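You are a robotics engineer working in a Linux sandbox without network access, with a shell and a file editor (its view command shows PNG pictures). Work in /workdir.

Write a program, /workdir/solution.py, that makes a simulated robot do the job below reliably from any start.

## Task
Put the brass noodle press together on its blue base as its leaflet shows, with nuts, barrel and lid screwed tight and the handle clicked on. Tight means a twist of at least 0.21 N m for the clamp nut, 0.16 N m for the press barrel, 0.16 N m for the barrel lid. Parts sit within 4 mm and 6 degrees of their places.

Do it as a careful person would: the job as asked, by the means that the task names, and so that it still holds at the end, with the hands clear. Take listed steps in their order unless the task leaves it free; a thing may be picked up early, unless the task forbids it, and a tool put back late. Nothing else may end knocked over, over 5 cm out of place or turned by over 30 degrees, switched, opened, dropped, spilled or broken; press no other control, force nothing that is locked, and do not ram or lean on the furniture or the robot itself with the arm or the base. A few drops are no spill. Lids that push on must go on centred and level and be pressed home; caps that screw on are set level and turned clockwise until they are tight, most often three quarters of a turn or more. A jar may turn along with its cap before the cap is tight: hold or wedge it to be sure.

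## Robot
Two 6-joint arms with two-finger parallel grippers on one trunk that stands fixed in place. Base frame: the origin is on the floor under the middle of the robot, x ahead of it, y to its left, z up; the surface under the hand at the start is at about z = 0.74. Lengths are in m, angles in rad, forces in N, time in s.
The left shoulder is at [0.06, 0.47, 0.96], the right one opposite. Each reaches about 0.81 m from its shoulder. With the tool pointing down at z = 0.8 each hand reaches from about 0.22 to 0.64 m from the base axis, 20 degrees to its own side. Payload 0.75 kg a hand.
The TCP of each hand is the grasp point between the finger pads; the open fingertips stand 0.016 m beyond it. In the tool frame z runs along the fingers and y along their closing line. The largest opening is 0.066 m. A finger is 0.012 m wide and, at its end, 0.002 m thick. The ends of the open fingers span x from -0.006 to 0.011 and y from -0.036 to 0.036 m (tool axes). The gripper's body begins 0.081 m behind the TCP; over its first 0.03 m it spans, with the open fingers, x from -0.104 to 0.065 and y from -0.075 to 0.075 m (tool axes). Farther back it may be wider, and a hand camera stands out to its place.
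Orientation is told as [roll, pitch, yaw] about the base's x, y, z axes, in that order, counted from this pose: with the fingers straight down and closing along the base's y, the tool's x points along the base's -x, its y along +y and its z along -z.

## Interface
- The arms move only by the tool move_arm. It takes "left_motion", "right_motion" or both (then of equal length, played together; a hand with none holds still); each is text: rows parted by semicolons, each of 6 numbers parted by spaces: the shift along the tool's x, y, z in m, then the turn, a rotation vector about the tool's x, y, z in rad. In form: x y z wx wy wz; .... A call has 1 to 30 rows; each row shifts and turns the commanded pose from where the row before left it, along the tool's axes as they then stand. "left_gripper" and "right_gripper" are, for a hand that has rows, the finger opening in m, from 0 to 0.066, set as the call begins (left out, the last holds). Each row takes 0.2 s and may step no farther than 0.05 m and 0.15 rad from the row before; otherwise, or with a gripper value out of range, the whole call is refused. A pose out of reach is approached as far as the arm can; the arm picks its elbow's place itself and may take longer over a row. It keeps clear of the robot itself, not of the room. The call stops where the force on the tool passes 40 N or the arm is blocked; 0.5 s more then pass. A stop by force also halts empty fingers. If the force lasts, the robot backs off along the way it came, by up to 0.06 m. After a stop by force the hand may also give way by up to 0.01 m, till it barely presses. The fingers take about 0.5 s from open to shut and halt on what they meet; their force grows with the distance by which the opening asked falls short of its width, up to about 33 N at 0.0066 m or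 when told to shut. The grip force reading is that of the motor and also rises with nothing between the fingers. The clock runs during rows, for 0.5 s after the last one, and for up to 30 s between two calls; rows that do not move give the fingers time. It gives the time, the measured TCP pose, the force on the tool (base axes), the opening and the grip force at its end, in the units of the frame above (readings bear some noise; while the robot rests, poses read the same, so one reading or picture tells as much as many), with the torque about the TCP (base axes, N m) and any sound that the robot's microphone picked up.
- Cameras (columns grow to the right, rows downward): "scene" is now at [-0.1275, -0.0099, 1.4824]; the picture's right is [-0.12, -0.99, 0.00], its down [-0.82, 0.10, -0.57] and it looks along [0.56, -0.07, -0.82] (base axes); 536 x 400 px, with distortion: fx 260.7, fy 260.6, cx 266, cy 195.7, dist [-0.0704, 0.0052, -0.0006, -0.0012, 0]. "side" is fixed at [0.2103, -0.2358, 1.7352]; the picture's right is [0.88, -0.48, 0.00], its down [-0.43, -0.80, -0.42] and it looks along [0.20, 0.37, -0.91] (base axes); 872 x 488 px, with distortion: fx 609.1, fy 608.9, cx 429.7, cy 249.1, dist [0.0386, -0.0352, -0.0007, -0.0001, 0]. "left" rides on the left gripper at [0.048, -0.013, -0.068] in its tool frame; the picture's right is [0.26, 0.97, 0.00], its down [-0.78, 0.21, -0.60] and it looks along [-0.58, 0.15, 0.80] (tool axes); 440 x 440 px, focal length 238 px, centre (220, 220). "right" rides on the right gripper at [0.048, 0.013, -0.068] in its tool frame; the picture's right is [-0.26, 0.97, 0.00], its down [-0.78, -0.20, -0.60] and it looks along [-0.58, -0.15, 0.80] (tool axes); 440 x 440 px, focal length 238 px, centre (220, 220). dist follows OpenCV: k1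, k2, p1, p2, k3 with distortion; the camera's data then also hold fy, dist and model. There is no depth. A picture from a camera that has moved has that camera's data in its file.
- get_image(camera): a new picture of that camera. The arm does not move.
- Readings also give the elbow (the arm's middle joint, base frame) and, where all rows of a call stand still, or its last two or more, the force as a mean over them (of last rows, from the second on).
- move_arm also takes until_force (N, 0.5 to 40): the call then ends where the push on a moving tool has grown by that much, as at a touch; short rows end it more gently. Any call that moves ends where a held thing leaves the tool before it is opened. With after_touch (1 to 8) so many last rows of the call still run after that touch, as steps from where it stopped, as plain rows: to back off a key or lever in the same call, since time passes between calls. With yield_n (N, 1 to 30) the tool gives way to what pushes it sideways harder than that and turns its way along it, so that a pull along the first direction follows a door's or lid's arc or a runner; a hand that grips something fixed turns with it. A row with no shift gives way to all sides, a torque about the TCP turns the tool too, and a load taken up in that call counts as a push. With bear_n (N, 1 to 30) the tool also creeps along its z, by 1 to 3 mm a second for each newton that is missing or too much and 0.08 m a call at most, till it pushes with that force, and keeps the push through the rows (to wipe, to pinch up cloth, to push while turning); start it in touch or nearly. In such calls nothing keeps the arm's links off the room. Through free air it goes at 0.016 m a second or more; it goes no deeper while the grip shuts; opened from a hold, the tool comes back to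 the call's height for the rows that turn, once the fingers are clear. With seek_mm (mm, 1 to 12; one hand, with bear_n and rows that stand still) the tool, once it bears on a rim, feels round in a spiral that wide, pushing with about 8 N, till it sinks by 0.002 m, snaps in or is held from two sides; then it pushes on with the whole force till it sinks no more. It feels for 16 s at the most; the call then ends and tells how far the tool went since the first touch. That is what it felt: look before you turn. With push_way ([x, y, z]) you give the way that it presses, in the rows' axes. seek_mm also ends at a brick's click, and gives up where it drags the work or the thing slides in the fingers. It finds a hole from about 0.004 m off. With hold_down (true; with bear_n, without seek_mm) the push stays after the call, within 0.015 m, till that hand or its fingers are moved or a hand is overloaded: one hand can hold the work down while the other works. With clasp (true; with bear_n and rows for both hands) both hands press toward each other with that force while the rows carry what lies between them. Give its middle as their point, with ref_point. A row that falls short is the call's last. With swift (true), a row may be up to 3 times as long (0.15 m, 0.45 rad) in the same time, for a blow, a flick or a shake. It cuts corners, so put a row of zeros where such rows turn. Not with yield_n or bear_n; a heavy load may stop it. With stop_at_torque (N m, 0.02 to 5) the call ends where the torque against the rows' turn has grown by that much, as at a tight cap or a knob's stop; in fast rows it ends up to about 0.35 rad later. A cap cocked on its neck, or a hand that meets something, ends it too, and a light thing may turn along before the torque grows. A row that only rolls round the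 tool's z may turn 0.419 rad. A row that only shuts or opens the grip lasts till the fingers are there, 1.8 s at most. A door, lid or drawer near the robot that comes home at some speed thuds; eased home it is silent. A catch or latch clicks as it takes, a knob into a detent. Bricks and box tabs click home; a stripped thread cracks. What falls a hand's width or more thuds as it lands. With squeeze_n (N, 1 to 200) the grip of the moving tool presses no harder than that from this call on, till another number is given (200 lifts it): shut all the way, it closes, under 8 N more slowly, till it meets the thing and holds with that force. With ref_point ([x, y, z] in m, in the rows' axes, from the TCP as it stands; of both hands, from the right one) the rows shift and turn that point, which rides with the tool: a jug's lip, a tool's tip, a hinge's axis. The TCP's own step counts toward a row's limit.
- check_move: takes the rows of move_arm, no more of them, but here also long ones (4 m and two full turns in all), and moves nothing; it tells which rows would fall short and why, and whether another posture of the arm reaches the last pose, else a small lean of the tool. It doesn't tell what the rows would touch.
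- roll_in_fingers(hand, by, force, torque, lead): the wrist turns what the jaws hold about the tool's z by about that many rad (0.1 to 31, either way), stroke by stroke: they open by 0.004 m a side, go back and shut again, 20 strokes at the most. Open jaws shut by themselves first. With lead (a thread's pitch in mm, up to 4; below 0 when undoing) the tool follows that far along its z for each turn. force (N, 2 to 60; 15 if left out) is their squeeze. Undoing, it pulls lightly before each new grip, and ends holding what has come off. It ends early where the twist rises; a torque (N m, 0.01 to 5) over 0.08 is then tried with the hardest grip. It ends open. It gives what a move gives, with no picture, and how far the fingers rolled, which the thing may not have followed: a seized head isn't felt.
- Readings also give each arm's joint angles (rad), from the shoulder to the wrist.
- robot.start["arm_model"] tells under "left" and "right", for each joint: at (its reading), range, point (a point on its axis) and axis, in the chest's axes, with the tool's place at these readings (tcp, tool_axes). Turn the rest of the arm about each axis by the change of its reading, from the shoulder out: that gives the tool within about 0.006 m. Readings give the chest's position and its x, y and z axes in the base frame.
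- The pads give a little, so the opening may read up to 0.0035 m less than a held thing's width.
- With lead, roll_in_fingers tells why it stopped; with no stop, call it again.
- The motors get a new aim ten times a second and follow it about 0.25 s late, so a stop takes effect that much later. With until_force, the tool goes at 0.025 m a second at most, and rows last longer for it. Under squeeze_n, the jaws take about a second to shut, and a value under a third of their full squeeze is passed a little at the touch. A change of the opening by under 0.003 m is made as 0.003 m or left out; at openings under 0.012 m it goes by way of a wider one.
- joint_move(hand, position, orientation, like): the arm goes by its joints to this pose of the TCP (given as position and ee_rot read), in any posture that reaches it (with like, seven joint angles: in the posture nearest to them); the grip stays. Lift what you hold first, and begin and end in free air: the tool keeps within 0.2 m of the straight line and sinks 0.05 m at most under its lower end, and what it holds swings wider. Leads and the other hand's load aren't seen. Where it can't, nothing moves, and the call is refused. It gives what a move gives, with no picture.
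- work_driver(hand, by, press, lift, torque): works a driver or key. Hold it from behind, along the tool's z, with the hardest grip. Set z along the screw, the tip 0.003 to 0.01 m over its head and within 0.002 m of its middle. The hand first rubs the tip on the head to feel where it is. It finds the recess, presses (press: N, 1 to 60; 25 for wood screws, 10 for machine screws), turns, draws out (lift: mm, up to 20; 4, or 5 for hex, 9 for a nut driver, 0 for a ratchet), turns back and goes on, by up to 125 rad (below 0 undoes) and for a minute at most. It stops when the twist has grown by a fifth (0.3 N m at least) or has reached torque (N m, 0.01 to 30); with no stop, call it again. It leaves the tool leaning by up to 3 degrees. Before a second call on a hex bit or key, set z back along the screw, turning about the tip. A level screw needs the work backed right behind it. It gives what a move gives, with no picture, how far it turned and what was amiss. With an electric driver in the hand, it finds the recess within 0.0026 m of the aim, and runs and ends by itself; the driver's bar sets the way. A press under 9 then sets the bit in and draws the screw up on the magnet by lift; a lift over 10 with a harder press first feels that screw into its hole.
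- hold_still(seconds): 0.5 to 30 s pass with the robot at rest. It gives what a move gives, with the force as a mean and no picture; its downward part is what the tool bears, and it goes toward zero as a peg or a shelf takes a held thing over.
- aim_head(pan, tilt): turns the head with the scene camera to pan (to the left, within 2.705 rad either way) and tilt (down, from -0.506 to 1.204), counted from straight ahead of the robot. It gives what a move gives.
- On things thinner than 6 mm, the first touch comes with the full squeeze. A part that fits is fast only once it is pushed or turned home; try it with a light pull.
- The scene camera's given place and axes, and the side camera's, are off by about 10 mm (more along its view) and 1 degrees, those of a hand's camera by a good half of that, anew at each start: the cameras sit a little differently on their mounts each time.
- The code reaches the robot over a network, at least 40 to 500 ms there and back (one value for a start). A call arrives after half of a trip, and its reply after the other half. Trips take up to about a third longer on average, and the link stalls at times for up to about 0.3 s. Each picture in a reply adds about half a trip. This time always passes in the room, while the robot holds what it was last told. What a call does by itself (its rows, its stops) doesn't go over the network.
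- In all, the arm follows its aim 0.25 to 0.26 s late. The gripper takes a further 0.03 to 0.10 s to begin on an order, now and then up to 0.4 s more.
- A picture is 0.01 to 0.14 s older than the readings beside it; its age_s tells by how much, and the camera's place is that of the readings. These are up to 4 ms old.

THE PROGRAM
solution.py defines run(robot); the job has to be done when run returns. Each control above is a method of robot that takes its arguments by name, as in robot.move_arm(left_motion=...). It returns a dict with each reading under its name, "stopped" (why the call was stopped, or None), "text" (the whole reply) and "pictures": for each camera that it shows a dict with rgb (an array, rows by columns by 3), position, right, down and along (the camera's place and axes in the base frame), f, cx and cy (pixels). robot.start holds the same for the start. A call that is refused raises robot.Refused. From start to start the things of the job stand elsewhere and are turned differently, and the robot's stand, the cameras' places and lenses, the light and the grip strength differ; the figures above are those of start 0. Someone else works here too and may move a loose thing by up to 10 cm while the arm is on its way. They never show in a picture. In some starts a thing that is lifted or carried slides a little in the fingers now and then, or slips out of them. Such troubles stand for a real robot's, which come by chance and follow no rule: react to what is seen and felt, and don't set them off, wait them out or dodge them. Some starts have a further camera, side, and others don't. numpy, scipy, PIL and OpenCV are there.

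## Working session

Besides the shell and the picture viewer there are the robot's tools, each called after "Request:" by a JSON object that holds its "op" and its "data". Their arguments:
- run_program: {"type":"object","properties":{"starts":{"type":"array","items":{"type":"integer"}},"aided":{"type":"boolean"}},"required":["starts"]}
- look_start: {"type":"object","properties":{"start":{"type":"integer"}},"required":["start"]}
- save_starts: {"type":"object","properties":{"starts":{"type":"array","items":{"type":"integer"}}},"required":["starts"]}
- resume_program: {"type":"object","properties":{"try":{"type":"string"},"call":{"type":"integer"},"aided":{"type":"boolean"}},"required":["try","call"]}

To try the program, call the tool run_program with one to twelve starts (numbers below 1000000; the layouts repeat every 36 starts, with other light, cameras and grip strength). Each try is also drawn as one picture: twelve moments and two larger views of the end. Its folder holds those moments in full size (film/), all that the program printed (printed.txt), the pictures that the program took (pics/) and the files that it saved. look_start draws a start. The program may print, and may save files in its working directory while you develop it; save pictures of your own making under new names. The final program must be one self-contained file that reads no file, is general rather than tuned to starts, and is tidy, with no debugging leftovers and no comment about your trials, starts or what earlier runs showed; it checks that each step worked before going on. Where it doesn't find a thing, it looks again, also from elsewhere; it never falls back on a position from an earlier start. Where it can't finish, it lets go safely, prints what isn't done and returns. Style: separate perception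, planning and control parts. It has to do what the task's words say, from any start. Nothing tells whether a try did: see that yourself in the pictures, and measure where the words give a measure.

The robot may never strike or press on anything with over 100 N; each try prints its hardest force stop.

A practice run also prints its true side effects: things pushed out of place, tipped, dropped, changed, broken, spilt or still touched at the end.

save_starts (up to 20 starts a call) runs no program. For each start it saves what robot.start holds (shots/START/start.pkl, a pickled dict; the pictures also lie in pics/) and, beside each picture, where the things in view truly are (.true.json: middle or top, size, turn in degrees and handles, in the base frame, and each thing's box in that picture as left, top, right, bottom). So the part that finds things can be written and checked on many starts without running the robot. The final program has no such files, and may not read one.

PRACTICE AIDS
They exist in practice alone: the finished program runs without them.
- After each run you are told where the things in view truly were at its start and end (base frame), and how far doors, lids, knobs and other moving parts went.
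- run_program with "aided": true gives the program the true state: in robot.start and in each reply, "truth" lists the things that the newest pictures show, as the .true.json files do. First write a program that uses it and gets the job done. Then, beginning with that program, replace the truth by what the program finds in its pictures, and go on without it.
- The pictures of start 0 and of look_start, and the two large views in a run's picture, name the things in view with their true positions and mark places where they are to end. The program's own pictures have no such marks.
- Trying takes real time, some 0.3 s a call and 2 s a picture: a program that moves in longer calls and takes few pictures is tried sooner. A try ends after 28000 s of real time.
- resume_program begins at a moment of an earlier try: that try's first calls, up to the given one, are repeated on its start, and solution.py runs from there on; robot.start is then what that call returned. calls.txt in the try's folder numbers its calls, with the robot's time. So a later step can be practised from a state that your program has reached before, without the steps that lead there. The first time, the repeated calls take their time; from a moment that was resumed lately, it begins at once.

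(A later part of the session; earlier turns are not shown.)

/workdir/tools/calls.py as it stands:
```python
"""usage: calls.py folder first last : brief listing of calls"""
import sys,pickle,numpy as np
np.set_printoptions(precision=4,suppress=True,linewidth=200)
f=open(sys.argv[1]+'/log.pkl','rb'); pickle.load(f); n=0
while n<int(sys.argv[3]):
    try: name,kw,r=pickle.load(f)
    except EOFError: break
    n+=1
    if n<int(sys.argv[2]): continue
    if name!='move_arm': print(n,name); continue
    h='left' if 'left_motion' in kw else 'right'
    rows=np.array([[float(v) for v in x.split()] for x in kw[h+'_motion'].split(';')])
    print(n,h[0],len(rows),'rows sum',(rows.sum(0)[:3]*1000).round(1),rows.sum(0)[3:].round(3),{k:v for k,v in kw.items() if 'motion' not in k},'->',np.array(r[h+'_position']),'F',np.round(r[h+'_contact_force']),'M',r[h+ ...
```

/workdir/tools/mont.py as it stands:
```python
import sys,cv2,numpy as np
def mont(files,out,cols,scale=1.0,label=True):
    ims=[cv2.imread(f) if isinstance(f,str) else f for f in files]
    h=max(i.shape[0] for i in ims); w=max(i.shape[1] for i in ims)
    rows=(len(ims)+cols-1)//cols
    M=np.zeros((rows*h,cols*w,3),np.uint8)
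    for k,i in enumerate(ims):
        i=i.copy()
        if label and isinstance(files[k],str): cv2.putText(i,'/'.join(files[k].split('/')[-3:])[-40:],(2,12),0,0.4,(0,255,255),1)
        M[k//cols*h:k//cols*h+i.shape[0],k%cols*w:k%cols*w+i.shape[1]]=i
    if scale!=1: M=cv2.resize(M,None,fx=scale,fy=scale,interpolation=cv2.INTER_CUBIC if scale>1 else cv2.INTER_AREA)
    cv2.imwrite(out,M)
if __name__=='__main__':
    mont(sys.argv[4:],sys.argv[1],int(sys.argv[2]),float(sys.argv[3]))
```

```bash
cd /workdir && awk '/fit barrel/{f=1} /fit plunger/{f=0} f' runs/019_start118/dev.txt | grep -v -E "find_missing|approach|TROUBLE in (fit|insert|_pass|pick)|let_go|turned" | cut -c1-150 | awk 'NR<14 || NR>20' | head -90; python tools/mont.py v/m.png 4 .75 runs/019_start118/ov0{798,840,883,818}.jpg
```

```text
529 t1074 fit barrel 
529 t1074  pick move(barrel right c0.4 tilt15 ->[ 0.618 -0.285] lying) 
531        look r 0.2deg 1.2mm ba:0.70 ba:0.58
536        look r 0.0deg 0.0mm ba*0.56
536 t1114  put_down right 
538        look r 0.2deg 1.4mm ba:0.62 di:0.76 ba*0.59 pl:0.60 ha:0.59
544        look r 0.4deg 3.1mm ba:0.64 di:0.54 br:0.64 ba:0.35 pl:0.44 ha:0.58
      after put_down w61.7 F[ 0  0 -6] M0.11
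544 t1127  pick move(barrel right c4.8 tilt51 ->[ 0.534 -0.212] up) 
548        look r 0.4deg 1.1mm ba:0.62 pl:0.50
556        look r 0.0deg 0.4mm ba*0.49 pl:0.55
556 t1159  put_down right 
559        look r 0.3deg 2.0mm ba:0.65 ba*0.52 pl:0.65
576 t1198   _pass_gate right barrel 0.111 0.104 
580        look r 0.2deg 0.8mm ba:0.85 br:0.58 nu2:0.65 ba*0.61
      after _pass_gate w43.9 F[4 3 0] M0.01 barrel[ -3.1  -0.1 103.1] lean[0.6 0.3]
      after insert w43.9 F[4 2 4] M0.03
586 t1210  _turn right barrel 1.396 
589 t1216  inspect right barrel 
591        look r 0.0deg 1.0mm br:0.72 nu1:0.58 ba:0.21
591    TROUBLE in inspect the barrel slipped out of the fingers w61.9 F[ 0  0 -4] M-0.05 barrel[-0.4  0.1  0.5] lean[ 0. -0.]
591 t1217 clear_hands 
594        look r 0.2deg 1.5mm ba:0.73 di:0.72 br:0.60 nu1:0.51 ba!MISSED0.21 pl:0.69 li:0.72 ha:0.59
596        look r 0.1deg 0.5mm ba:0.71 di:0.74 br:0.46 nu2:0.61 di:0.13 ba!MISSED0.21 li:0.79 ha:0.61
596 t1226 fit barrel 
598        look r 0.3deg 0.9mm ba:0.76 di:0.68 br:0.54 nu1:0.37 nu2:0.60 di:0.18 pl:0.69 li:0.73 ha:0.66
600        look r 0.2deg 0.1mm ba:0.59 di:0.75 br:0.70 nu1:0.47 nu2:0.60 li:0.80 ha:0.59
602        look r 0.2deg 1.5mm ba:0.69 di:0.81 br:0.39 nu1:0.49 di:0.19 pl:0.68 li:0.74 ha:0.62
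602 t1237   find_on_press barrel 
      things base [ 0.549 -0.021  0.794]; dish [ 0.549 -0.02   0.771]; bridge [ 0.549 -0.021  0.833]; nut 1 [ 0.567 -0.097  0.842]; nut 2 [0.532 0.055
602 t1237  screw_home barrel 
605        look r 0.1deg 0.8mm br:0.47 ba:0.21
608    TROUBLE in screw_home the fingers came down on something at the barrel 
608 t1253 clear_hands 
613        look r 0.2deg 1.1mm ba:0.74 di:0.73 br:0.71 nu1:0.52 ba:0.66(2.2mm 1.8deg) pl:0.69 li:0.75 ha:0.61
615        look r 0.1deg 0.4mm ba:0.73 di:0.69 br:0.62 nu2:0.61 ba:0.25 li:0.79 ha:0.61
615 t1265 fit barrel 
615 t1265  screw_home barrel 
617        look r 0.0deg 0.0mm ba!MISSED0.00 br:0.24 ba:0.23
617    TROUBLE in screw_home the barrel is not where it was 
617 t1270 clear_hands 
620        look r 0.1deg 0.9mm ba!MISSED0.73 di:0.76 br:0.70 nu1:0.50 ba:0.62 pl:0.69 li:0.75 ha:0.59
622        look r 0.1deg 0.6mm ba!MISSED0.74 di:0.69 br:0.64 nu2:0.62 ba:0.31 li:0.79 ha:0.60
622 t1281 fit barrel 
624        look r 0.1deg 1.0mm ba!MISSED0.74 di:0.78 br:0.70 nu1:0.38 nu2:0.63 ba:0.37 pl:0.67 li:0.72 ha:0.64
626        look r 0.2deg 0.2mm ba!MISSED0.74 di:0.76 br:0.72 nu1:0.47 nu2:0.61 ba:0.57 li:0.81 ha:0.59
628        look r 0.1deg 0.7mm ba!MISSED0.74 di:0.81 br:0.68 nu1:0.45 ba:0.35 pl:0.69 li:0.73 ha:0.58
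      things base [ 0.549 -0.021  0.794]; dish [ 0.548 -0.02   0.772]; bridge [ 0.549 -0.022  0.834]; nut 1 [ 0.566 -0.097  0.843]; nut 2 [0.532 0.055
628 t1291  screw_home barrel 
632        look l 0.1deg 0.9mm br:0.66 nu1:0.50 ba:0.22
639 t1318   _turn left barrel 1.047 
644        look l 0.1deg 0.8mm br:0.75 nu1:0.65 nu2:0.64 ba:0.38
648 t1330   _turn left barrel 1.047 
653        look l 0.1deg 0.1mm br:0.73 nu1:0.65 nu2:0.61 ba:0.31
656 t1343   _turn left barrel 1.047 
661        look l 0.0deg 0.3mm br:0.75 nu1:0.65 nu2:0.58 ba:0.37
664 t1355   _turn left barrel 1.047 
669        look l 0.0deg 0.1mm br:0.74 nu1:0.65 nu2:0.60 ba:0.33
671 t1366   _turn left barrel 1.047 
676        look l 0.0deg 0.3mm br:0.73 nu1:0.65 nu2:0.60 ba:0.34
680 t1379   _turn left barrel 1.047 
685        look l 0.1deg 0.4mm br:0.74 nu1:0.65 nu2:0.64 ba:0.37
689 t1391   _turn left barrel 1.047 
694        look l 0.1deg 0.4mm br:0.69 nu1:0.65 nu2:0.60 ba:0.37
695 t1401   _turn left barrel 1.047 
700        look l 0.0deg 0.5mm br:0.72 nu1:0.65 nu2:0.58 ba:0.38
704 t1414   _turn left barrel 1.047 
709        look l 0.0deg 0.1mm br:0.74 nu1:0.65 nu2:0.58 ba:0.38
713 t1426   _turn left barrel 1.047 
718        look l 0.0deg 0.3mm br:0.72 nu1:0.65 nu2:0.62 ba:0.40
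721 t1438   _turn left barrel 1.047 
726        look l 0.0deg 0.2mm br:0.73 nu1:0.66 nu2:0.65 ba:0.36
730 t1450   _turn left barrel 1.047 
735        look l 0.0deg 0.2mm br:0.70 nu1:0.65 nu2:0.59 ba:0.40
739 t1462   _turn left barrel 1.047 
   !! [740] stopped in row 9 (left hand): the torque grew by the amount asked; the commanded pose is now the measured one
744        look l 0.1deg 0.2mm br:0.75 nu1:0.65 nu2:0.53 ba:0.34
746 t1472   _turn left barrel 1.047 
751        look l 0.0deg 0.0mm ba!MISSED0.00 br:0.03 nu1:0.17 nu2:0.08 ba:0.26
751    TROUBLE in screw_home the base is not where it was 
751 t1482 clear_hands 
756        look r 0.1deg 1.2mm ba!MISSED0.76 di:0.78 br:0.64 nu1:0.49 pl:0.72 li:0.76 ha:0.62
758        look r 0.0deg 0.4mm ba!MISSED0.64 di:0.69 br:0.71 nu2:0.62 ba:0.20 li:0.78 ha:0.61
758 t1504 fit barrel 
760        look r 0.1deg 1.0mm ba!MISSED0.64 di:0.74 br:0.68 nu1:0.42 nu2:0.52 ba:0.22 pl:0.68 li:0.73 ha:0.66
762        look r 0.1deg 0.5mm ba!MISSED0.64 di:0.77 br:0.70 nu1:0.45 li:0.83 ha:0.58
764        look r 0.2deg 1.0mm ba!MISSED0.64 di:0.83 br:0.72 nu1:0.54 ba:0.22 pl:0.66 li:0.74 ha:0.59
      things base [ 0.558 -0.016  0.794]; dish [ 0.558 -0.015  0.772]; bridge [ 0.558 -0.016  0.834]; nut 1 [ 0.567 -0.093  0.843]; nut 2 [0.55  0.062
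764 t1515  screw_home barrel 
766        look r 0.1deg 0.9mm br:0.62 nu2:0.62 ba:0.22
```

View /workdir/v/m.png

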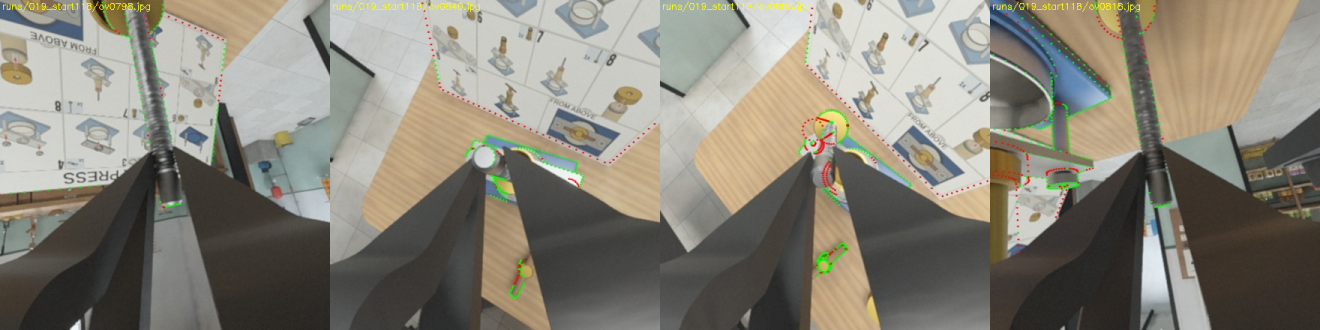

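```bash
cd /workdir && python tools/mont.py v/m.png 3 1 runs/019_start118/ov0{580,591,596,613,644,764}.jpg; python tools/calls.py runs/019_start118 738 751 q
```

```text
738 l 1 rows sum [-21.   -3.8 -16. ] [ 0.023 -0.041 -0.013] {} -> [ 0.5362 -0.021   0.9225] F [-3.  2. -4.] M 0.02 w 0.0616 q [ 0.91  0.86  0.    0.85 -0.55  0.83  0.88]  
739 l 3 rows sum [0. 0. 0.] [0. 0. 0.] {'left_gripper': 0.0} -> [ 0.5382 -0.0181  0.923 ] F [-3.  5.  1.] M 0.01 w 0.0426 q [ 0.91  0.86  0.    0.85 -0.55  0.83  0.88]  
740 l 10 rows sum [12.7 13.5 13.6] [0.717 0.025 0.732] {'stop_at_torque': 0.3} -> [ 0.5463 -0.0131  0.9264] F [10. -7.  2.] M -0.32 w 0.0429 q [ 0.7   0.81  0.    0.97  0.5   0.67 -0.68] stopped in row 9 (left hand): the torque grew by the amount asked; the commanded pose is now the measured one 
741 l 1 rows sum [0. 0. 0.] [0. 0. 0.] {} -> [ 0.5463 -0.0131  0.9264] F [10. -6.  3.] M -0.39 w 0.0428 q [ 0.7   0.81  0.    0.97  0.5   0.67 -0.68]  
742 l 3 rows sum [0. 0. 0.] [0. 0. 0.] {'left_gripper': 0.062} -> [ 0.5466 -0.0123  0.9235] F [10. -8.  0.] M -0.09 w 0.0617 q [ 0.7   0.8   0.    0.98  0.5   0.66 -0.68]  
743 l 9 rows sum [  6.8 -16.    8. ] [-0.561  0.019 -0.575] {} -> [ 0.5333 -0.0203  0.9202] F [-9. 14. -0.] M -0.08 w 0.0617 q [ 0.92  0.86  0.    0.87 -0.56  0.82  0.9 ]  
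744 get_image
745 l 1 rows sum [-3.8  5.8  2.1] [-0.005  0.     0.009] {} -> [ 0.5364 -0.0204  0.9212] F [-11.  14.  -2.] M 0.01 w 0.0617 q [ 0.91  0.87  0.    0.84 -0.55  0.83  0.88]  
746 l 3 rows sum [0. 0. 0.] [0. 0. 0.] {'left_gripper': 0.0} -> [ 0.5382 -0.0184  0.9213] F [-4.  4.  3.] M 0.38 w 0.0441 q [ 0.91  0.87  0.    0.84 -0.55  0.84  0.88]  
747 l 10 rows sum [-2.2  8.9 -1.1] [ 0.739 -0.015  0.738] {'stop_at_torque': 0.3} -> [0.5551 0.0047 0.9252] F [-24.  24.   6.] M 0.34 w 0.0393 q [ 0.61  0.87  0.    0.84  0.65  0.89 -0.97]  
748 l 1 rows sum [  6.2  16.3 -17.6] [-0.033  0.011 -0.006] {} -> [0.5534 0.0087 0.9238] F [4. 0. 5.] M 0.11 w 0.0345 q [ 0.61  0.86  0.    0.87  0.65  0.88 -0.98]  
749 l 3 rows sum [0. 0. 0.] [0. 0. 0.] {'left_gripper': 0.062} -> [0.5568 0.0082 0.9251] F [ 6. -4. -0.] M -0.05 w 0.0624 q [ 0.61  0.86  0.    0.87  0.65  0.86 -0.98]  
750 l 11 rows sum [ -6.3 -29.4  19.3] [-0.707  0.011 -0.724] {} -> [ 0.5354 -0.0195  0.9211] F [-10.  13.   0.] M -0.1 w 0.0624 q [ 0.91  0.86  0.    0.87 -0.56  0.82  0.89]  
751 get_image
```

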